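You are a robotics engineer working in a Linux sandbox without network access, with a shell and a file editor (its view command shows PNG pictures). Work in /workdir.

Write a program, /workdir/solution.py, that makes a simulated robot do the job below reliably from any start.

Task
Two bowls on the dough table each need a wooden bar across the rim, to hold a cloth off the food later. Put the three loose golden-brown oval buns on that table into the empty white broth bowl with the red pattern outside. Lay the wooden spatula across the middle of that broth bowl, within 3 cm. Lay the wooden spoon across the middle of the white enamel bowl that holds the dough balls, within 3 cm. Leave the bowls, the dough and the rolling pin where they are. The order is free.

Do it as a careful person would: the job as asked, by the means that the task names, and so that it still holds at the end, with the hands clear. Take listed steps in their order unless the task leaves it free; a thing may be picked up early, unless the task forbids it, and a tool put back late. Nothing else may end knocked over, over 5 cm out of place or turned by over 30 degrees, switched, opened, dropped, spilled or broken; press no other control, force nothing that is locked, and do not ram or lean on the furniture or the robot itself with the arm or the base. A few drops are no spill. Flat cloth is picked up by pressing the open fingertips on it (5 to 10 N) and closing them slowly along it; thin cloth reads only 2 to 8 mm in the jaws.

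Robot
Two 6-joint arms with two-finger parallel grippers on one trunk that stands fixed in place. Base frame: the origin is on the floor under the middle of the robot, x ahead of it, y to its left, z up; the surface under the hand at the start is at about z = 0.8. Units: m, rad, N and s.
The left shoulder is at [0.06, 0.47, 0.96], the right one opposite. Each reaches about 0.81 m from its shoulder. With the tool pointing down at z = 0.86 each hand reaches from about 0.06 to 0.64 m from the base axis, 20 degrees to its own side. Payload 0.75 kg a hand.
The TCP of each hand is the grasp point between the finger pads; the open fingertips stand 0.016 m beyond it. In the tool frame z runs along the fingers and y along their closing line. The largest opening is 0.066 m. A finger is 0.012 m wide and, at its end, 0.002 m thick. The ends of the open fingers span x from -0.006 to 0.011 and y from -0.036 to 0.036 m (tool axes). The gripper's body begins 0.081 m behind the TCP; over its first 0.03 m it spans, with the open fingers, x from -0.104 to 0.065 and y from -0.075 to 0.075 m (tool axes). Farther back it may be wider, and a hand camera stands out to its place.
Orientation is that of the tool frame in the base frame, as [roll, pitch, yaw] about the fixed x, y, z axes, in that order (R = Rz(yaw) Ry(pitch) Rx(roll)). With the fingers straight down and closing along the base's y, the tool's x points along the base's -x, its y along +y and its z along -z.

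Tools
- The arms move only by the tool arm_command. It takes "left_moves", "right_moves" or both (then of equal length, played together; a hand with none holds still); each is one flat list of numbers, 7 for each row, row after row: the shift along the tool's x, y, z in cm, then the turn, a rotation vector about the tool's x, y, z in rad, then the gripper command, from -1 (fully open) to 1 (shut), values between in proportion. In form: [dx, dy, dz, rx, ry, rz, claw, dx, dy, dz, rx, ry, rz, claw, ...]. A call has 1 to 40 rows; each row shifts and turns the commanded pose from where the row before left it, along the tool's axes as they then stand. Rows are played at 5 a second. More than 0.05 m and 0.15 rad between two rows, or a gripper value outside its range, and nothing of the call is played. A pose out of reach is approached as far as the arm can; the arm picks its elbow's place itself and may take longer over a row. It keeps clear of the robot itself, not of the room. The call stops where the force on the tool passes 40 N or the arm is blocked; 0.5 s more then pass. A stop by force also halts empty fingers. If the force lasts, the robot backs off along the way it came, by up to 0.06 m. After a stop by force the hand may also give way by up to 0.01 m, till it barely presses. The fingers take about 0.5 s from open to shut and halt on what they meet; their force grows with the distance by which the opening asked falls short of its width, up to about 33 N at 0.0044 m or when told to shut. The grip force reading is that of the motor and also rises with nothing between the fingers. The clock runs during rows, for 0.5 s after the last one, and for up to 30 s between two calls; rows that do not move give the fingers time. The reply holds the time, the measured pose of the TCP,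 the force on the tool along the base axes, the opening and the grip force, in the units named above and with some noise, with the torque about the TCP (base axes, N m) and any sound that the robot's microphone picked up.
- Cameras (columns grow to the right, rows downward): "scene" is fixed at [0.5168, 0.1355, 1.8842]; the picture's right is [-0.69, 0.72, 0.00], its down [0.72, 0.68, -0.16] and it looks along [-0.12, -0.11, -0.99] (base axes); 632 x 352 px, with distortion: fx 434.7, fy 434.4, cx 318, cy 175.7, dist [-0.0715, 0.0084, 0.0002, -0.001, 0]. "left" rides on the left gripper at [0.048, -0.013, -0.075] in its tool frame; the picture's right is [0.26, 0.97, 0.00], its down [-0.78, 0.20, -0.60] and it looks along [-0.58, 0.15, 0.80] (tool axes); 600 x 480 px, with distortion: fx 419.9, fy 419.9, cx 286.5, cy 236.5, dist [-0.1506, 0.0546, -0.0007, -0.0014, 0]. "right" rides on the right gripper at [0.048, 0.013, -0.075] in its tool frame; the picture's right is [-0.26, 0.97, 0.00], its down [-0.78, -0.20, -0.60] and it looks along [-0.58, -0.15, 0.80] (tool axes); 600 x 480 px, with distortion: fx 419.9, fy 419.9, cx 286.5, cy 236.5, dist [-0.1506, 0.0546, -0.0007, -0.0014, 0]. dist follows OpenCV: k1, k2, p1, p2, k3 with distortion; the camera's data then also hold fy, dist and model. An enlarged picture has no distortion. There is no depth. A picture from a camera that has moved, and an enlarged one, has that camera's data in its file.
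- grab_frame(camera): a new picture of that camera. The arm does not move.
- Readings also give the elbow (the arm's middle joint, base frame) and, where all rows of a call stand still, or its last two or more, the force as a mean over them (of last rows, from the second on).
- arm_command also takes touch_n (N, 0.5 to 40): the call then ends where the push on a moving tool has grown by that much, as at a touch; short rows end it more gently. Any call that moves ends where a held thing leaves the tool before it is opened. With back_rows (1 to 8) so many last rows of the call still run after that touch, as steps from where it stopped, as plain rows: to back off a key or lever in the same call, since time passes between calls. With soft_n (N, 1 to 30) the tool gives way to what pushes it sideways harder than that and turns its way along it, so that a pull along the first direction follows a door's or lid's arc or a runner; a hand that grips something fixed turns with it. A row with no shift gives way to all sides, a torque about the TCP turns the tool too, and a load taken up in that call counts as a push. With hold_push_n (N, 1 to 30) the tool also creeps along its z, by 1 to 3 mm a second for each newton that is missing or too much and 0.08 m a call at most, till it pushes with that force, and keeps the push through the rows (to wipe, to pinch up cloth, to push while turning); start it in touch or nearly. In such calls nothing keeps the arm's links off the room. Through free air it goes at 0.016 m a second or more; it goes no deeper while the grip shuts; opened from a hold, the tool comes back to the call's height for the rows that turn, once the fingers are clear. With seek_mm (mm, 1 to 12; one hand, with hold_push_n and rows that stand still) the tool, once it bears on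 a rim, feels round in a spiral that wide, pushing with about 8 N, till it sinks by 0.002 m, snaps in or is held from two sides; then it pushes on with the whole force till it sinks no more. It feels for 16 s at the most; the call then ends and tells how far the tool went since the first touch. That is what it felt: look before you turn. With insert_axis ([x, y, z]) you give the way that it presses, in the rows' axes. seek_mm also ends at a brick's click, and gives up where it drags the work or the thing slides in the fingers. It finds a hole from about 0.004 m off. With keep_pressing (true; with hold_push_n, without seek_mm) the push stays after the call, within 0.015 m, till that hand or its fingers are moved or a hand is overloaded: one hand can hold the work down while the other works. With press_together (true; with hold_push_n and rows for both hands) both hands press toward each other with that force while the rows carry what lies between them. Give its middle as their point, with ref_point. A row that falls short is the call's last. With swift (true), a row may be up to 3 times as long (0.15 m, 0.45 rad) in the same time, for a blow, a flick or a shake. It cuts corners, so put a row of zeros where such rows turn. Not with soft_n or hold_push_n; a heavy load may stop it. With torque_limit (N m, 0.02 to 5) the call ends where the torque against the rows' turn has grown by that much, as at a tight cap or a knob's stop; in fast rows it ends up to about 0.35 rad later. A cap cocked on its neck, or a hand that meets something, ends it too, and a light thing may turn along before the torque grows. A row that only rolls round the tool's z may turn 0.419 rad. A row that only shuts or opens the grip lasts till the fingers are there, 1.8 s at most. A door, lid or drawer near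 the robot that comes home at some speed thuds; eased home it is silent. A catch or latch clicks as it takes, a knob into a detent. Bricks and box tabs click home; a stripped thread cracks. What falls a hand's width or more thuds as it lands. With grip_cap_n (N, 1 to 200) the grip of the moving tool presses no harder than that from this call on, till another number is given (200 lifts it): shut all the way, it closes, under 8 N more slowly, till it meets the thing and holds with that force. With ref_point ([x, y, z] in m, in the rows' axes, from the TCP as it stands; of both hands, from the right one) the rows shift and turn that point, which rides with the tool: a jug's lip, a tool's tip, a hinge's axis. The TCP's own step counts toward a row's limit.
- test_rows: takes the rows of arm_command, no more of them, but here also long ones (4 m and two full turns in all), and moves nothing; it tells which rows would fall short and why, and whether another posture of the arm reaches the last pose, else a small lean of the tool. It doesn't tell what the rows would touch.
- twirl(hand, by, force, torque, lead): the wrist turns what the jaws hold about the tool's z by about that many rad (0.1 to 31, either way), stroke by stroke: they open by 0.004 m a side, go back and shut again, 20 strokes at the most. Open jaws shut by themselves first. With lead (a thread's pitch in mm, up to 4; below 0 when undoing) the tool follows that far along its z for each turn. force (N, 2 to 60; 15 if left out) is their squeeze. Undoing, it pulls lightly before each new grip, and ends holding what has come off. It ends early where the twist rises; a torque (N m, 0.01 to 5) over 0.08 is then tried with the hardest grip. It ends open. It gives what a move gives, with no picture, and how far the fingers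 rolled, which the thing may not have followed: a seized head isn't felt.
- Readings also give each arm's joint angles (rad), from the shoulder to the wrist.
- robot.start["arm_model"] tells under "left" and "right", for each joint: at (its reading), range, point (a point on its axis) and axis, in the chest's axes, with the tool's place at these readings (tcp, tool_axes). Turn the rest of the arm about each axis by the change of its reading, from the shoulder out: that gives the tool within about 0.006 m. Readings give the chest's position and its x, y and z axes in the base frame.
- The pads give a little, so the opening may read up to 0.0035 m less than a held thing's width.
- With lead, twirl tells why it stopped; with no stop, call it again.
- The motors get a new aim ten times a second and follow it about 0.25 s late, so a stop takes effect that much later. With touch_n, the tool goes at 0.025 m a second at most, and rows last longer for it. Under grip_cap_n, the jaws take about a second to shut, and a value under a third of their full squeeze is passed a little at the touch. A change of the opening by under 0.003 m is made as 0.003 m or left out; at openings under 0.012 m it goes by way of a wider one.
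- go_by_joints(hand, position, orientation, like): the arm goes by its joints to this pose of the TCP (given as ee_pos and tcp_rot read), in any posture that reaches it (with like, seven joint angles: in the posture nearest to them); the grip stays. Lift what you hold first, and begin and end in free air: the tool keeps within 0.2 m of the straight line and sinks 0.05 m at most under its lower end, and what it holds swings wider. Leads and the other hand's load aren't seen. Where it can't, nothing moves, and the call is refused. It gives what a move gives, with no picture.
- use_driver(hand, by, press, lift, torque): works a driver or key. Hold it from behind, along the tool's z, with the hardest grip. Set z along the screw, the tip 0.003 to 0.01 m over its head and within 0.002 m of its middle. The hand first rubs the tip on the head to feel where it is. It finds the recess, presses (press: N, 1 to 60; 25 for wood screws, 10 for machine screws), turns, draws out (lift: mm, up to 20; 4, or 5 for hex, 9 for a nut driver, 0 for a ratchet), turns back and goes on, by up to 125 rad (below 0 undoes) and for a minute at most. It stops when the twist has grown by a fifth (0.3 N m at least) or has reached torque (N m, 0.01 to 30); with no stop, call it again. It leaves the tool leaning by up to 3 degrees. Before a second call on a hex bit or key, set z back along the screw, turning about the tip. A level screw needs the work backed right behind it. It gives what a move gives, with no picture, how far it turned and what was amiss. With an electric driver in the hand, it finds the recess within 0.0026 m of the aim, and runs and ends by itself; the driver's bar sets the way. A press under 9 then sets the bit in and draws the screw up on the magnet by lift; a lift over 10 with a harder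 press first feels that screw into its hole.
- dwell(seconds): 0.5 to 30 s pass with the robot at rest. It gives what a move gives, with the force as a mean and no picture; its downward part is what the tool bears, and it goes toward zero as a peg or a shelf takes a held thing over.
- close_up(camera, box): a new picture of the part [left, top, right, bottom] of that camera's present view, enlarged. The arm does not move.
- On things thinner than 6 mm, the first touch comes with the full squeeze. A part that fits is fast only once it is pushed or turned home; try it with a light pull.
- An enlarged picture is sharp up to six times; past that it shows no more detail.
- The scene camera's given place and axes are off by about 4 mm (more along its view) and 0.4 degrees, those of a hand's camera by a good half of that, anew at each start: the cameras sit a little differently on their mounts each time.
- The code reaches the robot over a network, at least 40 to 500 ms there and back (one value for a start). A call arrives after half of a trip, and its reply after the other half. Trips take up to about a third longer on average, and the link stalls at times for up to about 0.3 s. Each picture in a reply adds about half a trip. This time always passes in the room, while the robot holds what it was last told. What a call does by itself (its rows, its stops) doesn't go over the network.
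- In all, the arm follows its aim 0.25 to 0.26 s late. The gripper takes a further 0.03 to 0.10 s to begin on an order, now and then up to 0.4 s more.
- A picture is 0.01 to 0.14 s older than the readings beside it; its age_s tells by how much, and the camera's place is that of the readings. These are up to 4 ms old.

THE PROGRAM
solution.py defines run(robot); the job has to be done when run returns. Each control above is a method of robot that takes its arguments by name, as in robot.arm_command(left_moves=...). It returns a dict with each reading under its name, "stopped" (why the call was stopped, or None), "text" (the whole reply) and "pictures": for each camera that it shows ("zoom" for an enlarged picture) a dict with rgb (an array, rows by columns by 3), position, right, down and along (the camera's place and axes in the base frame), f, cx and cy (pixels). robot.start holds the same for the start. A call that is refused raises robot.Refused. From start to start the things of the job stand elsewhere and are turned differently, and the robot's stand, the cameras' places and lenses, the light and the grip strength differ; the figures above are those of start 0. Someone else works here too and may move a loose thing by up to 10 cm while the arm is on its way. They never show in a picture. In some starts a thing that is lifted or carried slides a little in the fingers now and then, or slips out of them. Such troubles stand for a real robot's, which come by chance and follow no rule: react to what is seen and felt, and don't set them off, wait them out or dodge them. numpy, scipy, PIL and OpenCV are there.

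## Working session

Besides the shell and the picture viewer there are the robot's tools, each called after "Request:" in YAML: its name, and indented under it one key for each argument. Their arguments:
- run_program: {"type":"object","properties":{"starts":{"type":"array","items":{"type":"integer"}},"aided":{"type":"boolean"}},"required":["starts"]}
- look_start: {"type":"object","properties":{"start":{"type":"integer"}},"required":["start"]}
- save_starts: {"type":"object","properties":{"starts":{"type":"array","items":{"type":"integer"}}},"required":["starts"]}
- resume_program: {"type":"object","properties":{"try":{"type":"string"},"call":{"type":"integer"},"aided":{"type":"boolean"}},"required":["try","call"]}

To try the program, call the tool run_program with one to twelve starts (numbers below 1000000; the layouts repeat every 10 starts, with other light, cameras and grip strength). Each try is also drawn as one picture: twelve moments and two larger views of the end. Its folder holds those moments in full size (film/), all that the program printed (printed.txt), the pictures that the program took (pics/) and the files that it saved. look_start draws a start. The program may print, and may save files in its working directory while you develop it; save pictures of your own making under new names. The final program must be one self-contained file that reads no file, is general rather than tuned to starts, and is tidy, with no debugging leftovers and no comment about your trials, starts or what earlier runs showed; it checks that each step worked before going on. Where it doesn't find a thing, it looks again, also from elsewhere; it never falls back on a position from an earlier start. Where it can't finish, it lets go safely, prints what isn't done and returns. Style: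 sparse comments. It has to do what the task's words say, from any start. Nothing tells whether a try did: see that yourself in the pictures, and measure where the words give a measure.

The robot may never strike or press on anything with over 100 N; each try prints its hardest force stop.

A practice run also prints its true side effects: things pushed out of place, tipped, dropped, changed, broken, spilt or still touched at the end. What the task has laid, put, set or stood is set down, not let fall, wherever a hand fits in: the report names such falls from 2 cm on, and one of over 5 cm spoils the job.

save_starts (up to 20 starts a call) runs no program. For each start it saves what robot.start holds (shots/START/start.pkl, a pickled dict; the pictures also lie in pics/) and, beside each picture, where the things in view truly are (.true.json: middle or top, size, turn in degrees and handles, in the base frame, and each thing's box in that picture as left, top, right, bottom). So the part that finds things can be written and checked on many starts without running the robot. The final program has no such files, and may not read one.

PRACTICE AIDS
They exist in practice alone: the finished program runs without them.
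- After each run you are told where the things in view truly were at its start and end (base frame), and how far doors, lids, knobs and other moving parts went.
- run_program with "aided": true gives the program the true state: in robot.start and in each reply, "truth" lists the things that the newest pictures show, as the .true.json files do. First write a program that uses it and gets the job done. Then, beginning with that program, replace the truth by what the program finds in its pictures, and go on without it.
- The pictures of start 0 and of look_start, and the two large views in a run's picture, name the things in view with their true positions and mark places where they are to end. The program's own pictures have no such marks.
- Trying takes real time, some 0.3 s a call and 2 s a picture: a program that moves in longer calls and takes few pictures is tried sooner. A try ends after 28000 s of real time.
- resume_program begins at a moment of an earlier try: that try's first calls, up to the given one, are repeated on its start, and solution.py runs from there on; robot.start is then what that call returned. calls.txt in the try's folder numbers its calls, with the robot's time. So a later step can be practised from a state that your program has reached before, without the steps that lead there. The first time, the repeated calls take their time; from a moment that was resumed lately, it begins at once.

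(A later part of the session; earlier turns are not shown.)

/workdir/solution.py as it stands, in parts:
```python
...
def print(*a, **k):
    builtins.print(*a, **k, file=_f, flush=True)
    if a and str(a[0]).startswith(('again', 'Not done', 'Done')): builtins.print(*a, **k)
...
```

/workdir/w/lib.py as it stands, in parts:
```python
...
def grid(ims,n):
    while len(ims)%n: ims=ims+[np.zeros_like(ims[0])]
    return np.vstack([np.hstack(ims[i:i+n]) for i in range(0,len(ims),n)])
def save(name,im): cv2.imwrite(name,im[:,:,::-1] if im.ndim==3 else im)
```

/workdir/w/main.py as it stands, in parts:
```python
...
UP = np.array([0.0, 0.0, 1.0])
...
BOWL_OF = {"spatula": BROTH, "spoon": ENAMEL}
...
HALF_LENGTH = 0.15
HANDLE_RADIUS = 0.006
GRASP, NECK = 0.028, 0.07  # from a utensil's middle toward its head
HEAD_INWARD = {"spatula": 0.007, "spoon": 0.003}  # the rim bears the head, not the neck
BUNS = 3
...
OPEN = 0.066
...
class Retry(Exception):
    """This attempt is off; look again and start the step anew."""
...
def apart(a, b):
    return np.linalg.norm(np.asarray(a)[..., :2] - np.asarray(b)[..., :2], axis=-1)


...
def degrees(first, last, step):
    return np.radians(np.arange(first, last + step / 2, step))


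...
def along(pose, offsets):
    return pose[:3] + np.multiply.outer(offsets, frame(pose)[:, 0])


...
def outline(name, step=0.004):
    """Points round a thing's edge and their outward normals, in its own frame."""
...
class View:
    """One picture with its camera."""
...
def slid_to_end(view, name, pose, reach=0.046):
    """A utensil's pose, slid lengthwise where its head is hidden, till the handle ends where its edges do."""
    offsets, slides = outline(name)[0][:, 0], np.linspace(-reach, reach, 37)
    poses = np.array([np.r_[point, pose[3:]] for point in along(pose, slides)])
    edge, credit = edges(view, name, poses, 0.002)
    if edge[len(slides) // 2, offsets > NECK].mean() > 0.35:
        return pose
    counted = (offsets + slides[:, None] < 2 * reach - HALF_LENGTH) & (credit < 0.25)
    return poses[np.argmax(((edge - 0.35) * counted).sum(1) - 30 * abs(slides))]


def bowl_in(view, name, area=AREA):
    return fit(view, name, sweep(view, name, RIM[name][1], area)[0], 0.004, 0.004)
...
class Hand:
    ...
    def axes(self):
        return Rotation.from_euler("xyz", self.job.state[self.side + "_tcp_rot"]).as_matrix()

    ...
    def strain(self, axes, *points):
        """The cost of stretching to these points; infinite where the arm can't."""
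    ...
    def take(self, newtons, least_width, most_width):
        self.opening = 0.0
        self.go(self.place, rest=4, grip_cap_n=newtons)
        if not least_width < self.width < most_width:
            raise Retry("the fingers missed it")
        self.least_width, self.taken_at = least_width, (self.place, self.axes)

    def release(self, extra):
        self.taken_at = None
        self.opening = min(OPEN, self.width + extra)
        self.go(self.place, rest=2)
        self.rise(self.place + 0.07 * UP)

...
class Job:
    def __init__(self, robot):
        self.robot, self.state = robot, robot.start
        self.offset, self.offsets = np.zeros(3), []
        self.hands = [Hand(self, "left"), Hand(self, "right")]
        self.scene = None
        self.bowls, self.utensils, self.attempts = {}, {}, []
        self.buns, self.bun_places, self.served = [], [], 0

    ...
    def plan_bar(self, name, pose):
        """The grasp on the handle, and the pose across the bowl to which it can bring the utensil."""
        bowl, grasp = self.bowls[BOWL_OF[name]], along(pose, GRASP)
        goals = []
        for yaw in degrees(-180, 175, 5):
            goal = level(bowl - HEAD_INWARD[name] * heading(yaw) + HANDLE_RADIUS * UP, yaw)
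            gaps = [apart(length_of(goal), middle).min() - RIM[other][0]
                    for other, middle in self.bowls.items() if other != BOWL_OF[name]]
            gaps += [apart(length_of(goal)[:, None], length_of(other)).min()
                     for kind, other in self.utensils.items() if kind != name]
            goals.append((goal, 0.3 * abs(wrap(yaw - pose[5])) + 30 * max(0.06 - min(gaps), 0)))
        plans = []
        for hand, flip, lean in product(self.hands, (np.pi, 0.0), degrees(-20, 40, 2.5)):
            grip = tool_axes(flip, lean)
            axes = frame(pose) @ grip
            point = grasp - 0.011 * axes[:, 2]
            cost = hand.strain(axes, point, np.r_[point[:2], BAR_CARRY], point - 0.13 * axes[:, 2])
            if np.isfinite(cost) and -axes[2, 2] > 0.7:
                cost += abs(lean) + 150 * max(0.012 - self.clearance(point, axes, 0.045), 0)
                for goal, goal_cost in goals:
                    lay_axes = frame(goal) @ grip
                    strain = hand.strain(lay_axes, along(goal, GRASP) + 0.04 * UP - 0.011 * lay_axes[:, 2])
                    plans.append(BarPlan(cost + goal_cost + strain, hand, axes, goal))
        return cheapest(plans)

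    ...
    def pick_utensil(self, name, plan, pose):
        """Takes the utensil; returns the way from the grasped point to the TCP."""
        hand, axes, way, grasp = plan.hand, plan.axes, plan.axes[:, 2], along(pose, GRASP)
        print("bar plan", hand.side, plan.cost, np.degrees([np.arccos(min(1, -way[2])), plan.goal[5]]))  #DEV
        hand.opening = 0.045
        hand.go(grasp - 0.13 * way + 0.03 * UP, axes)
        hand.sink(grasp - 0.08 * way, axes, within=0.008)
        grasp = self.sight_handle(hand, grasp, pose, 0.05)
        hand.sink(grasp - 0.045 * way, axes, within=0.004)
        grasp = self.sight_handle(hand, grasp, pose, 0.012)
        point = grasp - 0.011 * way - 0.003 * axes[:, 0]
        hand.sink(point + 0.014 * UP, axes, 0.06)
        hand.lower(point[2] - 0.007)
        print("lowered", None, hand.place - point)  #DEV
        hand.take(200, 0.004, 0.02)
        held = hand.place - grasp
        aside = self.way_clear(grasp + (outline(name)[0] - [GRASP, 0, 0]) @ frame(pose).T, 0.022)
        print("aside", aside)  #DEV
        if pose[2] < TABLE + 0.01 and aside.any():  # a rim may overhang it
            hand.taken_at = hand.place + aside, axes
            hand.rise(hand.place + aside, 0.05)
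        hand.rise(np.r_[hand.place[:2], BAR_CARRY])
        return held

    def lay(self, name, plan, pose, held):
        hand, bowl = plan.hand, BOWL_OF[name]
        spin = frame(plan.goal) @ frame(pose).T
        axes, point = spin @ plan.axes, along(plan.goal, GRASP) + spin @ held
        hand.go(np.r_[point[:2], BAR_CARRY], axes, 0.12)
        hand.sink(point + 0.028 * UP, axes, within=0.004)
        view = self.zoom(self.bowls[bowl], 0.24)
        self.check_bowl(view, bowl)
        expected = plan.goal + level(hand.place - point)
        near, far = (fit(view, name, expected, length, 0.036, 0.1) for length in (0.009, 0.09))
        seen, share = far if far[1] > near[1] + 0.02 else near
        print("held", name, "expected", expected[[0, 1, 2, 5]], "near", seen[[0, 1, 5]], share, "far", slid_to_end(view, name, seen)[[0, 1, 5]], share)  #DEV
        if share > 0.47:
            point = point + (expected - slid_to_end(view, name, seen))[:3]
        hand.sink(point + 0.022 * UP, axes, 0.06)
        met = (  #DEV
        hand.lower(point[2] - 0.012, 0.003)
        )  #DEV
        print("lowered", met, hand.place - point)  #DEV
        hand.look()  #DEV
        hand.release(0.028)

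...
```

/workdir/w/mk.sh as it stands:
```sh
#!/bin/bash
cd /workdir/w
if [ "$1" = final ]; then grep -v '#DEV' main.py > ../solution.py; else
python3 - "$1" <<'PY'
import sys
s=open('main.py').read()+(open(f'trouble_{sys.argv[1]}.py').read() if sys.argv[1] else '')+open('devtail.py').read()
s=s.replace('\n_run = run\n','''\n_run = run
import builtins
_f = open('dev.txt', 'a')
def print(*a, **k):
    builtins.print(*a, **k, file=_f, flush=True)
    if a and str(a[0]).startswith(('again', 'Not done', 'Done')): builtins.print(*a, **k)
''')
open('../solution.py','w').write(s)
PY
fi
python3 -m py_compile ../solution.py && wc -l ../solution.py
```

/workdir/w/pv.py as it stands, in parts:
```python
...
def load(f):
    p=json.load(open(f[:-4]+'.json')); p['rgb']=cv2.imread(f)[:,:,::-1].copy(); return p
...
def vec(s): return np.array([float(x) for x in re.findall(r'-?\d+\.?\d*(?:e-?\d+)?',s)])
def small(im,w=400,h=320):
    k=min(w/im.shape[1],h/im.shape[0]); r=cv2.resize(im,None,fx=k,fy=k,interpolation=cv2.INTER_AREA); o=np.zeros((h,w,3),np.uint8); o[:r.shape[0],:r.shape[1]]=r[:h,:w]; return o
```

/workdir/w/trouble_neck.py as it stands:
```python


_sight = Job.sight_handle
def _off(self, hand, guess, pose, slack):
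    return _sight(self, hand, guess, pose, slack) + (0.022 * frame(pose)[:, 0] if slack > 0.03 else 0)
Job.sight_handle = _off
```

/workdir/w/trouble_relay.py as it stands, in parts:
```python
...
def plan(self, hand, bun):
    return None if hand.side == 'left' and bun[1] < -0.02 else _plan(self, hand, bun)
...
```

```bash
cd /workdir/runs/027_start1013; awk '/^bar spoon/{c++} c==1' dev.txt | cut -c1-250 | head -90; ls pics | grep png | head -30 | tr '\n' ' '
```

```text
bar spoon [ 0.4547 -0.2773  0.806   0.      0.      3.1438]
bar plan right 0.9069045443703848 [  40. -140.]
  #15 t=214.4 r n=14 d=240 [ 0.3412 -0.2739  0.9371] F [-3.8, -1.3, 5.1] w 0.045 0.1  
  #16 t=216.3 r n=6 d=78 [ 0.3781 -0.2774  0.8697] F [-1.1, 1.3, 5.9] w 0.045 0.0  
  #17 grab_frame right
sight handle [ 0.4252 -0.3076  0.806 ] 0.6439962 guess [ 0.4267 -0.2774  0.806 ] offset [0. 0. 0.]
  #18 t=217.8 r n=3 d=42 [ 0.3748 -0.3067  0.841 ] F [0.6, 2.4, 4.9] w 0.045 0.0  
  #19 grab_frame right
sight handle [ 0.4036 -0.3009  0.806 ] 0.3708073 guess [ 0.4032 -0.3076  0.806 ] offset [0. 0. 0.]
  #20 t=219.2 r n=3 d=27 [ 0.3952 -0.3037  0.8287] F [-9.4, -4.2, 9.1] w 0.045 0.1  
  #21 t=220.1 r n=1 d=5 [ 0.3993 -0.3014  0.8284] F [-11.1, -5.6, 8.3] w 0.045 0.0  
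  #22 t=220.9 r n=1 d=3 [ 0.4006 -0.3003  0.8283] F [-10.1, -8.2, 14.6] w 0.0447 0.1  
  #23 t=221.8 r n=1 d=3 [ 0.4019 -0.2995  0.8283] F [-9.6, -5.4, 16.0] w 0.0447 0.1  
  #24 t=222.7 r n=1 d=3 [ 0.4033 -0.2987  0.8283] F [-12.0, -8.0, 19.8] w 0.0447 0.1  
  #25 t=223.5 r n=1 d=3 [ 0.4044 -0.2976  0.8281] F [-14.3, -10.0, 23.5] w 0.0444 0.0  
  #26 t=224.4 r n=1 d=4 [ 0.4061 -0.2965  0.8282] F [-15.1, -10.5, 27.7] w 0.0444 0.1  
  #27 t=225.2 r n=1 d=3 [ 0.4063 -0.2966  0.8281] F [-14.6, -9.6, 22.2] w 0.045 0.1  
  #28 t=226.0 r n=1 d=3 [ 0.4063 -0.2968  0.828 ] F [-10.2, -5.9, 17.4] w 0.045 0.2  
  #29 t=226.9 r n=1 d=3 [ 0.4062 -0.297   0.828 ] F [-4.0, -1.6, 11.7] w 0.0453 0.6  
  #30 t=227.7 r n=1 d=3 [ 0.4057 -0.2976  0.8276] F [-1.7, -0.3, 6.5] w 0.0453 1.4  
lowered None [0.0069 0.0033 0.0112]
  #31 t=234.2 r n=5 d=0 [ 0.4074 -0.2956  0.8349] F [-3.8, -3.5, 16.4] w 0.0135 33.3 {'grip_cap_n': 200} 
aside [0. 0. 0.]
  #32 t=236.4 r n=8 d=115 [ 0.4008 -0.2992  0.9234] F [1.3, 0.0, -10.4] w 0.0057 33.1  
  #33 t=237.3 r n=1 d=10 [ 0.4098 -0.2946  0.9333] F [8.2, 7.4, -4.2] w 0.0057 33.0  
  #34 t=241.6 r n=18 d=315 [ 0.5677 -0.0167  0.9423] F [-18.9, -16.6, -2.9] w 0.0057 33.3  
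  #35 t=242.4 r n=1 d=10 [ 0.568  -0.0134  0.9333] F [-19.4, -18.1, -2.5] w 0.0057 32.7  
  #36 close_up scene
      TRUTH wooden spoon [0.63, 0.039, 0.91] -153.0 tilt 50 [0.878, 0.942]
bowl check [ 0.5883 -0.004   0.87  ] 0.88055426 old [ 0.5883 -0.004   0.87  ] 0.88055426
held spoon expected [ 0.5899 -0.0019  0.9044 -2.4435] near [ 0.5044 -0.0373 -2.559 ] 0.5350477 far [ 0.5044 -0.0373 -2.559 ] 0.5350477
  #37 t=245.3 r n=10 d=92 [0.6039 0.0046 0.9355] F [-6.7, -5.5, 0.5] w 0.0057 32.5   right hand out of reach, approached as far as the arm can: row 5 (row 5: joint 2 at its end (1 is at the shoulder); short by 0.006 m and 0.0 rad)
  #38 t=246.2 r n=6 d=52 [0.6033 0.0041 0.9307] F [-5.0, -3.3, 1.9] w 0.0057 33.0   right hand out of reach, approached as far as the arm can: row 1 (row 1: joint 2 at its end (1 is at the shoulder); short by 0.005 m and 0.0 rad)
  #39 t=247.0 r n=6 d=52 [0.6038 0.0032 0.9275] F [-6.2, -5.0, 1.9] w 0.0057 32.3   right hand out of reach, approached as far as the arm can: row 1 (row 1: the arm is stretched; short by 0.005 m and 0.0 rad)
  #40 t=247.8 r n=6 d=52 [0.6052 0.003  0.9294] F [0.0, 1.2, 2.8] w 0.0057 33.1   right hand out of reach, approached as far as the arm can: row 1 (row 1: the arm is stretched; short by 0.005 m and 0.0 rad)
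  #41 t=248.7 r n=1 d=3 [0.603  0.0012 0.8921] F [5.8, 6.0, -7.3] w 0.0054 33.5  
lowered False [-0.0496 -0.02   -0.0128]
  #42 grab_frame right
      TRUTH wooden spoon [0.673, 0.06, 0.891] -153.0 tilt 50 [0.857, 0.925]
  #43 t=250.3 r n=3 d=0 [0.6037 0.0016 0.8983] F [13.2, 11.2, -3.8] w 0.0336 0.0  
  #44 t=251.4 r n=6 d=90 [0.6038 0.0011 0.949 ] F [-5.0, -4.5, 2.3] w 0.0336 0.2   right hand out of reach, approached as far as the arm can: row 2 (row 2: the arm is stretched; short by 0.01 m and 0.0 rad)
  #45 t=252.2 r n=2 d=19 [ 0.6023 -0.      0.9394] F [-5.4, -3.6, 2.1] w 0.0336 0.1   right hand out of reach, approached as far as the arm can: row 1 (row 1: the arm is stretched; short by 0.009 m and 0.017 rad)
  #46 t=253.1 r n=2 d=29 [ 0.6014 -0.0007  0.9215] F [3.1, 3.2, -5.8] w 0.0336 0.1   right hand out of reach, approached as far as the arm can: row 1 (row 1: the arm is stretched; short by 0.011 m and 0.017 rad)
  #47 t=254.3 r n=3 d=57 [ 0.5778 -0.0212  0.9658] F [11.6, 9.9, -3.6] w 0.0336 0.0  
  #48 t=258.5 r n=18 d=526 [ 0.1271 -0.2984  1.0644] F [5.0, 8.4, 4.4] w 0.0654 0.0  
  #49 grab_frame scene
      TRUTH wooden spoon [0.669, 0.051, 0.878] -155.0 tilt 19 [0.822, 0.934]
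bowl broth bowl [0.5447 0.214  0.873 ] 0.81067604
bowl enamel bowl [ 0.5867 -0.0047  0.87  ] 0.9438681
buns
  #50 close_up scene
find [0.68   0.068  0.83   3.6216] {'spatula': (array([0.6885, 0.0643, 0.876 , 0.    , 3.5971]), 0.71), 'spoon': (array([0.6769, 0.0571, 0.8772, 0.2508, 3.5793]), 0.97)}
  #51 close_up scene
find [0.668  0.329  0.83   4.6688] {'spatula': (array([0.6702, 0.3573, 0.806 , 0.    , 4.6265]), 0.42), 'spoon': (array([0.6697, 0.3415, 0.806 , 0.    , 4.6332]), 0.41)}
  #52 close_up scene
find [0.671  0.332  0.83   4.6688] {'spatula': (array([0.6714, 0.3416, 0.806 , 0.    , 4.6488]), 0.4), 'spoon': (array([0.6694, 0.3411, 0.806 , 0.    , 4.6332]), 0.4)}
  #53 close_up scene
find [0.533  0.224  0.83   3.0543] {'spatula': (array([0.551 , 0.2098, 0.879 , 0.    , 3.0454]), 0.87), 'spoon': (array([0.5491, 0.2101, 0.879 , 0.    , 3.0165]), 0.66)}
again: the spoon is out of reach
  #54 grab_frame scene
bowl broth bowl [0.5447 0.214  0.873 ] 0.8103715
bowl enamel bowl [ 0.5867 -0.0047  0.87  ] 0.94388336
buns
  #55 close_up scene
find [0.68   0.068  0.83   3.6216] {'spatula': (array([0.6876, 0.0639, 0.876 , 0.    , 3.6038]), 0.71), 'spoon': (array([0.6769, 0.0571, 0.8772, 0.2508, 3.5793]), 0.97)}
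  #56 close_up scene
find [0.668  0.35   0.83   4.6251] {'spatula': (array([0.6694, 0.3571, 0.806 , 0.    , 4.6007]), 0.41), 'spoon': (array([0.6688, 0.3582, 0.806 , 0.    , 4.6118]), 0.38)}
  #57 close_up scene
find [0.668  0.302  0.83   4.6688] {'spatula': (array([0.6658, 0.301 , 0.806 , 0.    , 4.6976]), 0.38), 'spoon': (array([0.6657, 0.2914, 0.806 , 0.    , 4.711 ]), 0.4)}
  #58 close_up scene
find [0.533  0.224  0.83   3.0543] {'spatula': (array([0.5513, 0.2098, 0.879 , 0.    , 3.0477]), 0.87), 'spoon': (array([0.5491, 0.2102, 0.879 , 0.    , 3.0165]), 0.66)}
again: the spoon is out of reach
  #59 grab_frame scene
bowl broth bowl [0.5447 0.214  0.873 ] 0.80925155
bowl enamel bowl [ 0.5867 -0.0047  0.87  ] 0.94411594
buns
  #60 close_up scene
find [0.68   0.068  0.83   3.6216] {'spatula': (array([0.6871, 0.0633, 0.876 , 0.    , 3.606 ]), 0.72), 'spoon': (array([0.6771, 0.0572, 0.8772, 0.2508, 3.5816]), 0.97)}
  #61 close_up scene
find [0.668  0.35   0.83   4.6251] {'spatula': (array([0.6697, 0.3574, 0.806 , 0.    , 4.6007]), 0.42), 'spoon': (array([0.669 , 0.3575, 0.806 , 0.    , 4.614 ]), 0.38)}
  #62 close_up scene
find [0.668  0.302  0.83   4.6688] {'spatula': (array([0.6712, 0.3389, 0.806 , 0.    , 4.6488]), 0.4), 'spoon': (array([0.6661, 0.2907, 0.806 , 0.    , 4.7132]), 0.4)}
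  #63 close_up scene
find [0.533  0.224  0.83   3.0543] {'spatula': (array([0.5513, 0.2098, 0.879 , 0.    , 3.0454]), 0.87), 'spoon': (array([0.5491, 0.2101, 0.879 , 0.    , 3.0165]), 0.65)}
again: the spoon is out of reach
  #64 grab_frame scene
bowl broth bowl [0.5447 0.214  0.873 ] 0.8076073
bowl enamel bowl [ 0.5867 -0.0047  0.87  ] 0.9443211
buns
  #65 close_up scene
201_scene.png 202_zoom.png 203_zoom.png 204_zoom.png 205_zoom.png 206_scene.png 207_zoom.png 208_scene.png 209_zoom.png 210_zoom.png 211_zoom.png 212_zoom.png 215_right.png 218_right.png 236_zoom.png 243_right.png 250_scene.png 251_zoom.png 252_zoom.png 253_zoom.png 254_zoom.png 255_scene.png 256_zoom.png 257_zoom.png 258_zoom.png 259_zoom.png 260_scene.png 261_zoom.png 262_zoom.png 263_zoom.png 
```

```bash
cd /workdir/w && cat > st31.py <<'E'
from pv import *
rows=[]
for d in sorted(glob.glob('/workdir/runs/0[12]*_start*')):
    if not re.search(r'/0(10|11|12|13|15|2\d)_',d): continue
    try: L=open(d+'/dev.txt').read().split('\n')
    except: continue
    st=None
    for l in L:
        if l.startswith('bar s'): name=l.split()[1]; pose=vec(l)
        if l.startswith('bar plan'): st='plan'; lean=vec(l)[1]; cost=vec(l)[0]; W=[]; low=None
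        if l.startswith('lowered') and st=='plan': low=vec(l); st='take'
        m=re.search(r'\] w (\S+) (\S+)',l)
        if m and st=='take': W.append(float(m[1]))
        if st=='take' and (l.startswith('held') or l.startswith('again')):
            rows.append((d[-12:],name,lean,cost,low[-1]*1e3,W[0]*1e3,W[min(1,len(W)-1)]*1e3,W[-1]*1e3,l[:30] if l[0]=='a' else '',pose[2])); st=None
for nm in ('spoon','spatula'):
    X=np.array([r[2:8] for r in rows if r[1]==nm and not r[8] and '027' not in r[0]]); print(nm,len(X)); print(np.percentile(X,[0,5,25,50,75,95,100],axis=0))
for r in rows:
    if r[8] or r[4]>4 or not 8.5<r[5]<11.5 or not 8.5<r[7]<11.5 or (r[0][-1]=='3' and r[1]=='spoon'): print(r[:2],np.round(r[2:8],1),r[8:])
E
python3 st31.py
```

```text
Traceback (most recent call last):
  File "/workdir/w/st31.py", line 15, in <module>
    rows.append((d[-12:],name,lean,cost,low[-1]*1e3,W[0]*1e3,W[min(1,len(W)-1)]*1e3,W[-1]*1e3,l[:30] if l[0]=='a' else '',pose[2])); st=None
                         ^^^^
NameError: name 'name' is not defined
```

```bash
cd /workdir/w && python3 - <<'E'
from pv import *
R='/workdir/runs/027_start1013/pics/'
save('v2.png',grid([small(load(R+n+'.png')['rgb'],700,480) for n in ['215_right','218_right','236_zoom','243_right']],2))
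E
```

```text
(no output)
```

View /workdir/w/v2.png

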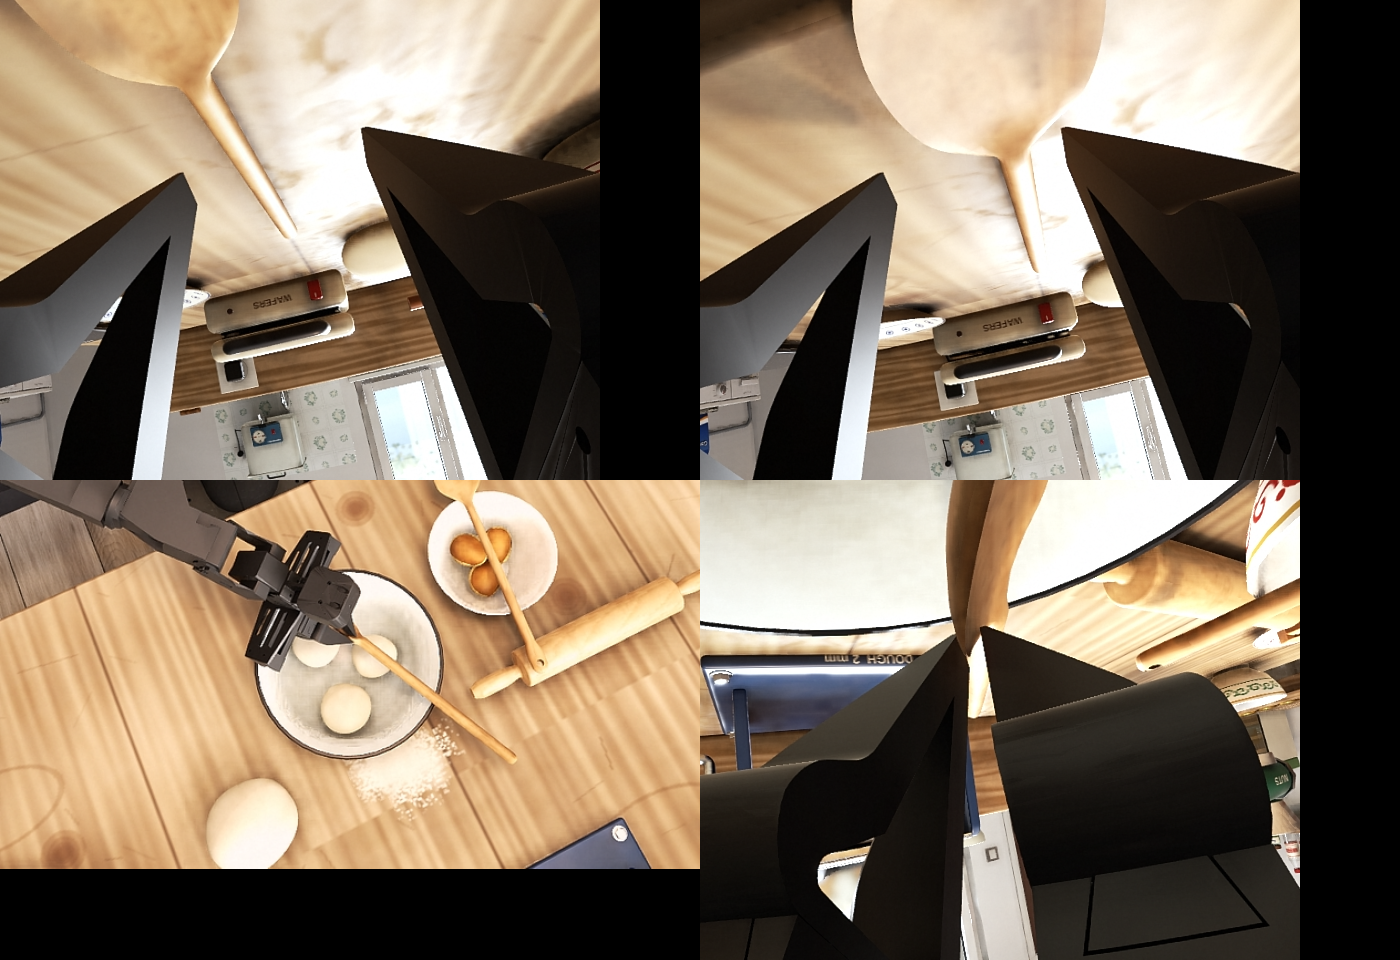

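```bash
cd /workdir/w && cat > st31.py <<'E'
from pv import *
rows=[]
for d in sorted(glob.glob('/workdir/runs/0[12]*_start*')):
    if not re.search(r'/0(11|12|13|15|2\d)_',d): continue
    try: L=open(d+'/dev.txt').read().split('\n')
    except: continue
    st=None; name='?'; pose=np.zeros(6)
    for l in L:
        if l.startswith('bar s'): name=l.split()[1]; pose=vec(l)
        if l.startswith('bar plan'): st='plan'; lean=vec(l)[1]; cost=vec(l)[0]; W=[]; low=None; side=l.split()[2]
        if l.startswith('lowered') and st=='plan': low=vec(l); st='take'
        m=re.search(r'\] w (\S+) (\S+)',l)
        if m and st=='take': W.append(float(m[1]))
        if st=='take' and (l.startswith('held') or l.startswith('again')):
            dy=np.nan
            if l[0]=='h': name=l.split()[1]; x=vec(l); dy=np.degrees(x[10]-x[3])
            rows.append((d[-12:],name,lean,cost,low[-1]*1e3,W[0]*1e3,W[min(1,len(W)-1)]*1e3,W[-1]*1e3,dy,l[:30] if l[0]=='a' else '',pose[2])); st=None
print('lean cost low w0 w1 wend dyaw')
for nm in ('spoon','spatula'):
    X=np.array([r[2:9] for r in rows if r[1]==nm and not r[9] and '027' not in r[0]]); print(nm,len(X)); print(np.percentile(X,[0,5,25,50,75,95,100],axis=0))
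for r in rows:
    if r[9] or r[4]>5 or not 8.5<r[5]<11.5 or not 8.5<r[7]<11.5 or (r[0][-1]=='3' and r[1]=='spoon') or abs(r[8])>4: print(r[:2],np.round(r[2:9],1),r[9:])
E
python3 st31.py
```

```text
lean cost low w0 w1 wend dyaw
spoon 46
[[ 2.3185  0.2257 -8.9     8.1     5.7     5.7    -6.6177]
 [12.5     0.2625 -0.4     9.425   9.4     9.4    -2.0369]
 [22.5     0.4435  0.75    9.6     9.6     9.6    -0.6045]
 [25.      0.4958  1.65    9.75    9.7     9.7     0.5099]
 [34.375   0.8009  2.5     9.9     9.9     9.9     1.7504]
 [40.      1.6266  6.875  10.075   9.9     9.9     2.6428]
 [40.      2.4669 11.2    13.5    10.3    10.3     5.0936]]
spatula 44
[[  0.       0.0007  -6.2      9.5      9.5      9.5     -7.2536]
 [  0.       0.0007  -1.185    9.5      9.5      9.5     -1.5794]
 [  0.       0.002   -0.9      9.6      9.6      9.6     -0.2836]
 [  2.5      0.044   -0.15     9.7      9.65     9.65     0.3209]
 [ 13.125    0.2062   1.       9.9      9.825    9.725    1.4653]
 [ 27.1859   0.4835   2.085    9.985    9.9      9.9      3.4873]
 [170.       1.2166   3.1     10.1     10.1      9.9      3.5638]]
('/011_start40', '?') [ 0.   0.  -0.3  9.7  9.7  0.   nan] ('again: induced drop', 0.0)
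('/011_start40', 'spatula') [22.5  0.4  0.5  9.7  9.7  0.   nan] ('again: induced drop', 0.0)
('/011_start40', 'spoon') [11.7  1.9  1.2  9.9  9.9  9.9  5.1] ('', 0.0)
('/011_start41', '?') [ 0.   0.  -0.5  9.5  9.5  0.   nan] ('again: induced drop', 0.0)
('/011_start41', 'spatula') [30.   0.6  3.3  9.8  9.8  0.   nan] ('again: induced drop', 0.0)
('/011_start42', '?') [ 2.5  0.  -1.1  9.7  9.5  0.   nan] ('again: induced drop', 0.0)
('/011_start42', '?') [22.5  0.4  1.6  9.7  9.7  0.   nan] ('again: induced drop', 0.0)
('/011_start42', 'spoon') [22.5  0.4 -6.3  8.1  8.1  8.1 -0.8] ('', 0.0)
('/011_start44', '?') [20.   0.4  1.6  9.5  9.5  0.   nan] ('again: induced drop', 0.0)
('/011_start44', '?') [22.5  0.4  1.4  9.5  9.5  0.   nan] ('again: induced drop', 0.0)
('/011_start45', '?') [ 0.   0.  -0.8  9.6  0.   0.   nan] ('again: it slipped out of the f', 0.0)
('/011_start45', '?') [ 0.   0.  -0.9  9.6  9.6  0.   nan] ('again: induced drop', 0.0)
('/011_start45', '?') [40.   3.3 -6.3  9.6  9.6  0.   nan] ('again: induced drop', 0.0)
('/011_start45', 'spatula') [25.4  1.2 -6.2  9.6  9.6  9.6 -7.3] ('', 0.0)
('/011_start46', '?') [7.5 0.1 0.4 9.9 9.7 0.  nan] ('again: induced drop', 0.0)
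('/011_start46', 'spatula') [10.   0.2  1.1  9.9  9.9  0.   nan] ('again: induced drop', 0.0)
('013_start200', 'spoon') [22.5  0.4  0.6  9.6  0.   0.   nan] ('again: it slipped out of the f', 0.806)
('013_start203', 'spoon') [40.   0.9  6.8  9.4  9.4  9.4  0.5] ('', 0.806)
('013_start208', 'spoon') [40.   0.9  1.4  9.9  0.   0.   nan] ('again: it slipped out of the f', 0.806)
('020_start420', 'spoon') [22.5  0.5  0.5  9.7  0.   0.   nan] ('again: it slipped out of the f', 0.806)
('020_start421', 'spatula') [ 0.   0.  -0.3  9.6  0.   0.   nan] ('again: it slipped out of the f', 0.806)
('020_start423', 'spoon') [40.   0.9  6.9  9.7  9.7  9.7 -0.8] ('', 0.806)
('020_start425', 'spatula') [170.    0.   -0.6   9.7   9.7   9.7  -5.1] ('', 0.806)
('020_start428', 'spatula') [35.   0.6  3.3  9.9  9.9  9.9  nan] ('again: the broth bowl has been', 0.806)
('025_start533', 'spatula') [0.  0.  0.1 9.6 0.  0.  nan] ('again: it slipped out of the f', 0.806)
('025_start533', 'spoon') [37.5  0.8  6.1  9.5  0.   0.   nan] ('again: it slipped out of the f', 0.806)
('025_start533', 'spoon') [37.5  0.8  5.9  9.5  9.5  9.5  1.5] ('', 0.806)
('025_start534', 'spoon') [27.5  0.5  8.5  9.7  9.7  9.7  0. ] ('', 0.806)
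('27_start1013', 'spoon') [40.   0.9 11.2 13.5  5.7  5.7 -6.6] ('', 0.806)
```

```bash
cd /workdir/w && python3 - <<'E'
s=open('main.py').read()
def rep(a,b):
    global s
    assert s.count(a)==1,(a,s.count(a)); s=s.replace(a,b)
rep('''GRASP, NECK = 0.028, 0.07  # from a utensil's middle toward its head
''','''NECK = 0.07  # from a utensil's middle toward its head
GRASP = {"spatula": 0.028, "spoon": 0.016}  # likewise
''')
rep('''    if edge[len(slides) // 2, offsets > NECK].mean() > 0.35:
        return pose
    counted = (offsets + slides[:, None] < 2 * reach - HALF_LENGTH) & (credit < 0.25)
    return poses[np.argmax(((edge - 0.35) * counted).sum(1) - 30 * abs(slides))]
''','''    counted = (offsets + slides[:, None] < 2 * reach - HALF_LENGTH) & (credit < 0.25)
    gain = ((edge - 0.35) * counted).sum(1) - 30 * abs(slides)
    head_seen = edge[len(slides) // 2, offsets > NECK].mean() > 0.35
    return pose if head_seen or gain.max() < 2 else poses[gain.argmax()]
''')
rep('''        self.bowls, self.utensils, self.attempts = {}, {}, []
''','''        self.bowls, self.utensils, self.grasps, self.attempts = {}, {}, dict(GRASP), []
''')
rep("bowl, grasp = self.bowls[BOWL_OF[name]], along(pose, GRASP)","bowl, grasp = self.bowls[BOWL_OF[name]], along(pose, self.grasps[name])")
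rep('''                    strain = hand.strain(lay_axes, along(goal, GRASP) + 0.04 * UP - 0.011 * lay_axes[:, 2])
''','''                    strain = hand.strain(lay_axes, along(goal, self.grasps[name]) + 0.04 * UP - 0.011 * lay_axes[:, 2])
''')
rep("plan.hand, plan.axes, plan.axes[:, 2], along(pose, GRASP)","plan.hand, plan.axes, plan.axes[:, 2], along(pose, self.grasps[name])")
rep('''        hand.take(200, 0.004, 0.02)
''','''        hand.take(200, 0.004, OPEN)
        if not 0.007 < hand.width < 0.0125:
            hand.release(0.03)
            self.grasps[name] = max(self.grasps[name] - 0.015, -0.015)
            raise Retry("the fingers caught the head, not the handle")
''')
rep("(outline(name)[0] - [GRASP, 0, 0])","(outline(name)[0] - [self.grasps[name], 0, 0])")
rep("along(plan.goal, GRASP) + spin @ held","along(plan.goal, self.grasps[name]) + spin @ held")
rep("seen, share = far if far[1] > near[1] + 0.02 else near","seen, share = far if far[1] > max(near[1] + 0.02, 0.6) else near")
open('main.py','w').write(s)
E
grep -n "GRASP" main.py; grep -v '#DEV' main.py | awk 'length>120'
cat > t35.py <<'E'
from pv import *
import pickle
D=pickle.load(open('ds31.pkl','rb')); R=pickle.load(open('t34.pkl','rb'))
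X=[]
for d,r in zip(D,R):
    v=M.View(load(d['f'])); name=d['name']; t=d['true'][0]-d['tbowl']+d['bowl']; es=[]
    for exp,near,far in r:
        p,share=far if far[1]>max(near[1]+0.02,0.6) else near
        p=M.slid_to_end(v,name,p) if share>0.47 else exp
        es.append((M.apart(p,t)*1e3,share))
    X.append(es)
    if max(e for e,_ in es)>15: print(d['run'],name,np.round([e for e,_ in es]),np.round([e for _,e in es],2))
E
python3 t35.py
```

```text
31:GRASP = {"spatula": 0.028, "spoon": 0.016}  # likewise
504:        self.bowls, self.utensils, self.grasps, self.attempts = {}, {}, dict(GRASP), []
010_start21 spatula [ 2. 15. 40.  4. 54. 61. 80.] [0.57 0.53 0.46 0.51 0.46 0.47 0.43]
010_start32 spoon [ 3.  3.  4.  6.  3. 19. 80.] [0.56 0.55 0.52 0.54 0.5  0.49 0.43]
011_start40 spoon [ 9. 10. 40.  3. 54. 57. 80.] [0.53 0.51 0.45 0.5  0.37 0.47 0.38]
012_start55 spoon [ 2.  2.  3.  2.  2.  2. 80.] [0.55 0.53 0.51 0.52 0.48 0.49 0.41]
013_start201 spatula [ 1. 23. 24. 43. 54. 61. 80.] [0.51 0.49 0.47 0.4  0.4  0.4  0.35]
013_start205 spoon [ 7.  6.  6.  7.  6.  4. 80.] [0.55 0.53 0.51 0.51 0.5  0.5  0.46]
013_start206 spoon [ 1.  2. 40. 43. 54. 61. 80.] [0.58 0.53 0.44 0.45 0.39 0.45 0.34]
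013_start209 spatula [ 5. 22. 40. 43. 54. 61. 80.] [0.42 0.38 0.33 0.36 0.33 0.36 0.35]
013_start209 spoon [ 1.  1.  4. 16.  4.  1.  1.] [0.77 0.74 0.73 0.73 0.73 0.76 0.77]
015_start314 spoon [ 2.  3. 25.  2.  3.  2. 16.] [0.68 0.66 0.66 0.63 0.66 0.68 0.66]
020_start422 spatula [ 2. 22. 40. 43. 54. 61. 80.] [0.43 0.38 0.34 0.38 0.36 0.36 0.39]
020_start423 spatula [ 5. 22. 40. 43. 54. 61. 80.] [0.34 0.27 0.33 0.32 0.33 0.31 0.36]
020_start425 spatula [10. 27. 27.  9. 61. 61. 80.] [0.51 0.48 0.48 0.49 0.48 0.46 0.44]
020_start426 spoon [ 1. 22. 40. 43. 54. 61. 80.] [0.49 0.44 0.43 0.45 0.39 0.45 0.34]
025_start536 spatula [ 1. 22. 40. 43. 54. 61. 80.] [0.52 0.45 0.36 0.4  0.33 0.35 0.46]
025_start537 spatula [ 2. 22. 40. 43. 54. 61. 80.] [0.52 0.3  0.32 0.28 0.35 0.24 0.31]
025_start539 spatula [ 1. 22. 40. 43. 54. 61. 80.] [0.52 0.43 0.4  0.36 0.4  0.36 0.35]
025_start545 spatula [ 1. 22. 45. 43. 45. 61. 80.] [0.6  0.47 0.53 0.43 0.53 0.42 0.38]
```

```bash
cd /workdir/w && sed -i 's/far if far\[1\] > max(near\[1\] + 0.02, 0.6) else near/far if far[1] > near[1] + 0.02 else near/; s/if share > 0.47:/if share > 0.48:/' main.py && sed -i 's/max(near\[1\]+0.02,0.6)/near[1]+0.02/; s/share>0.47/share>0.48/' t35.py && python3 t35.py; sed -i 's/0.022 \*/0.034 */' trouble_neck.py; ./mk.sh neck
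```

```text
010_start21 spatula [ 2.  2.  2.  1.  2. 15.  2.] [0.57 0.57 0.57 0.54 0.57 0.53 0.57]
013_start201 spatula [ 1.  1.  1. 23.  1.  1. 23.] [0.51 0.51 0.51 0.48 0.51 0.51 0.49]
013_start209 spatula [ 5. 22. 40. 43. 54. 61. 80.] [0.42 0.42 0.42 0.42 0.42 0.4  0.42]
013_start209 spoon [ 1.  1.  4. 16.  4.  1.  1.] [0.77 0.74 0.73 0.73 0.73 0.76 0.77]
015_start314 spoon [ 2.  3. 25.  2.  3.  2. 16.] [0.68 0.66 0.66 0.63 0.66 0.68 0.66]
020_start422 spatula [ 2. 22. 40. 43. 54. 61. 80.] [0.43 0.43 0.43 0.43 0.43 0.43 0.43]
020_start423 spatula [ 5. 22. 40. 43. 54. 61. 80.] [0.37 0.34 0.37 0.34 0.37 0.34 0.36]
025_start539 spatula [ 1.  1.  1.  1.  1.  1. 80.] [0.52 0.53 0.53 0.52 0.53 0.53 0.47]
935 ../solution.py
```

Request:
resume_program:
  try: "026_start1013"
  call: 168
  aided: true

```text
start 1013: the program ran to its end; ended at 329 s after 140 calls; force stops 0; side effects: none; picture: runs/028_start1013/film.png
truly, at the start (base frame, m): baursak middle [0.389, 0.261, 0.814], turned 155.0 degrees; broth bowl middle [0.54, 0.21, 0.836], turned 7.0 degrees; baursak middle [0.355, 0.03, 0.814], turned 6.0 degrees; baursak middle [0.403, 0.139, 0.814], turned 35.0 degrees; wooden spoon middle [0.45, -0.283, 0.808], turned -180.0 degrees; enamel bowl middle [0.58, -0.01, 0.835], turned 90.0 degrees; wooden spatula middle [0.486, 0.455, 0.806], turned -180.0 degrees; chilled dough ball middle [0.537, -0.035, 0.821], turned 90.0 degrees; rolling pin middle [0.675, 0.29, 0.824], turned -90.0 degrees; chilled dough ball middle [0.58, 0.025, 0.82], turned 90.0 degrees; chilled dough ball middle [0.623, -0.035, 0.822], turned 90.0 degrees; rusk middle [0.71, 0.552, 0.813], turned 0.0 degrees; rusk middle [0.685, 0.595, 0.813], turned -120.0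 degrees
truly, at the end (base frame, m): baursak middle [0.554, 0.197, 0.823], turned 137.0 degrees; broth bowl middle [0.537, 0.208, 0.836], turned 2.0 degrees; baursak middle [0.514, 0.193, 0.831], turned 38.0 degrees; baursak middle [0.524, 0.231, 0.826], turned -28.0 degrees; wooden spoon middle [0.472, -0.329, 0.808], turned 116.0 degrees; enamel bowl middle [0.58, -0.01, 0.835], turned 90.0 degrees; wooden spatula middle [0.542, 0.203, 0.877], turned 174.0 degrees
truly, parts that move: wafer iron switch turns from -12 (shut) to 12 (open) degrees: -12 at the start, -12 to -12 on the way, -12 at the end
again: the fingers caught the head, not the handle
again: the fingers missed it
again: the spoon is out of reach
again: the spoon is out of reach
again: the spoon is out of reach
again: the spoon is out of reach
again: the spoon is out of reach
again: the spoon is out of reach
again: the spoon is out of reach
again: the spoon is out of reach
again: the spoon is out of reach
again: the spoon is out of reach
Not done: spoon
```

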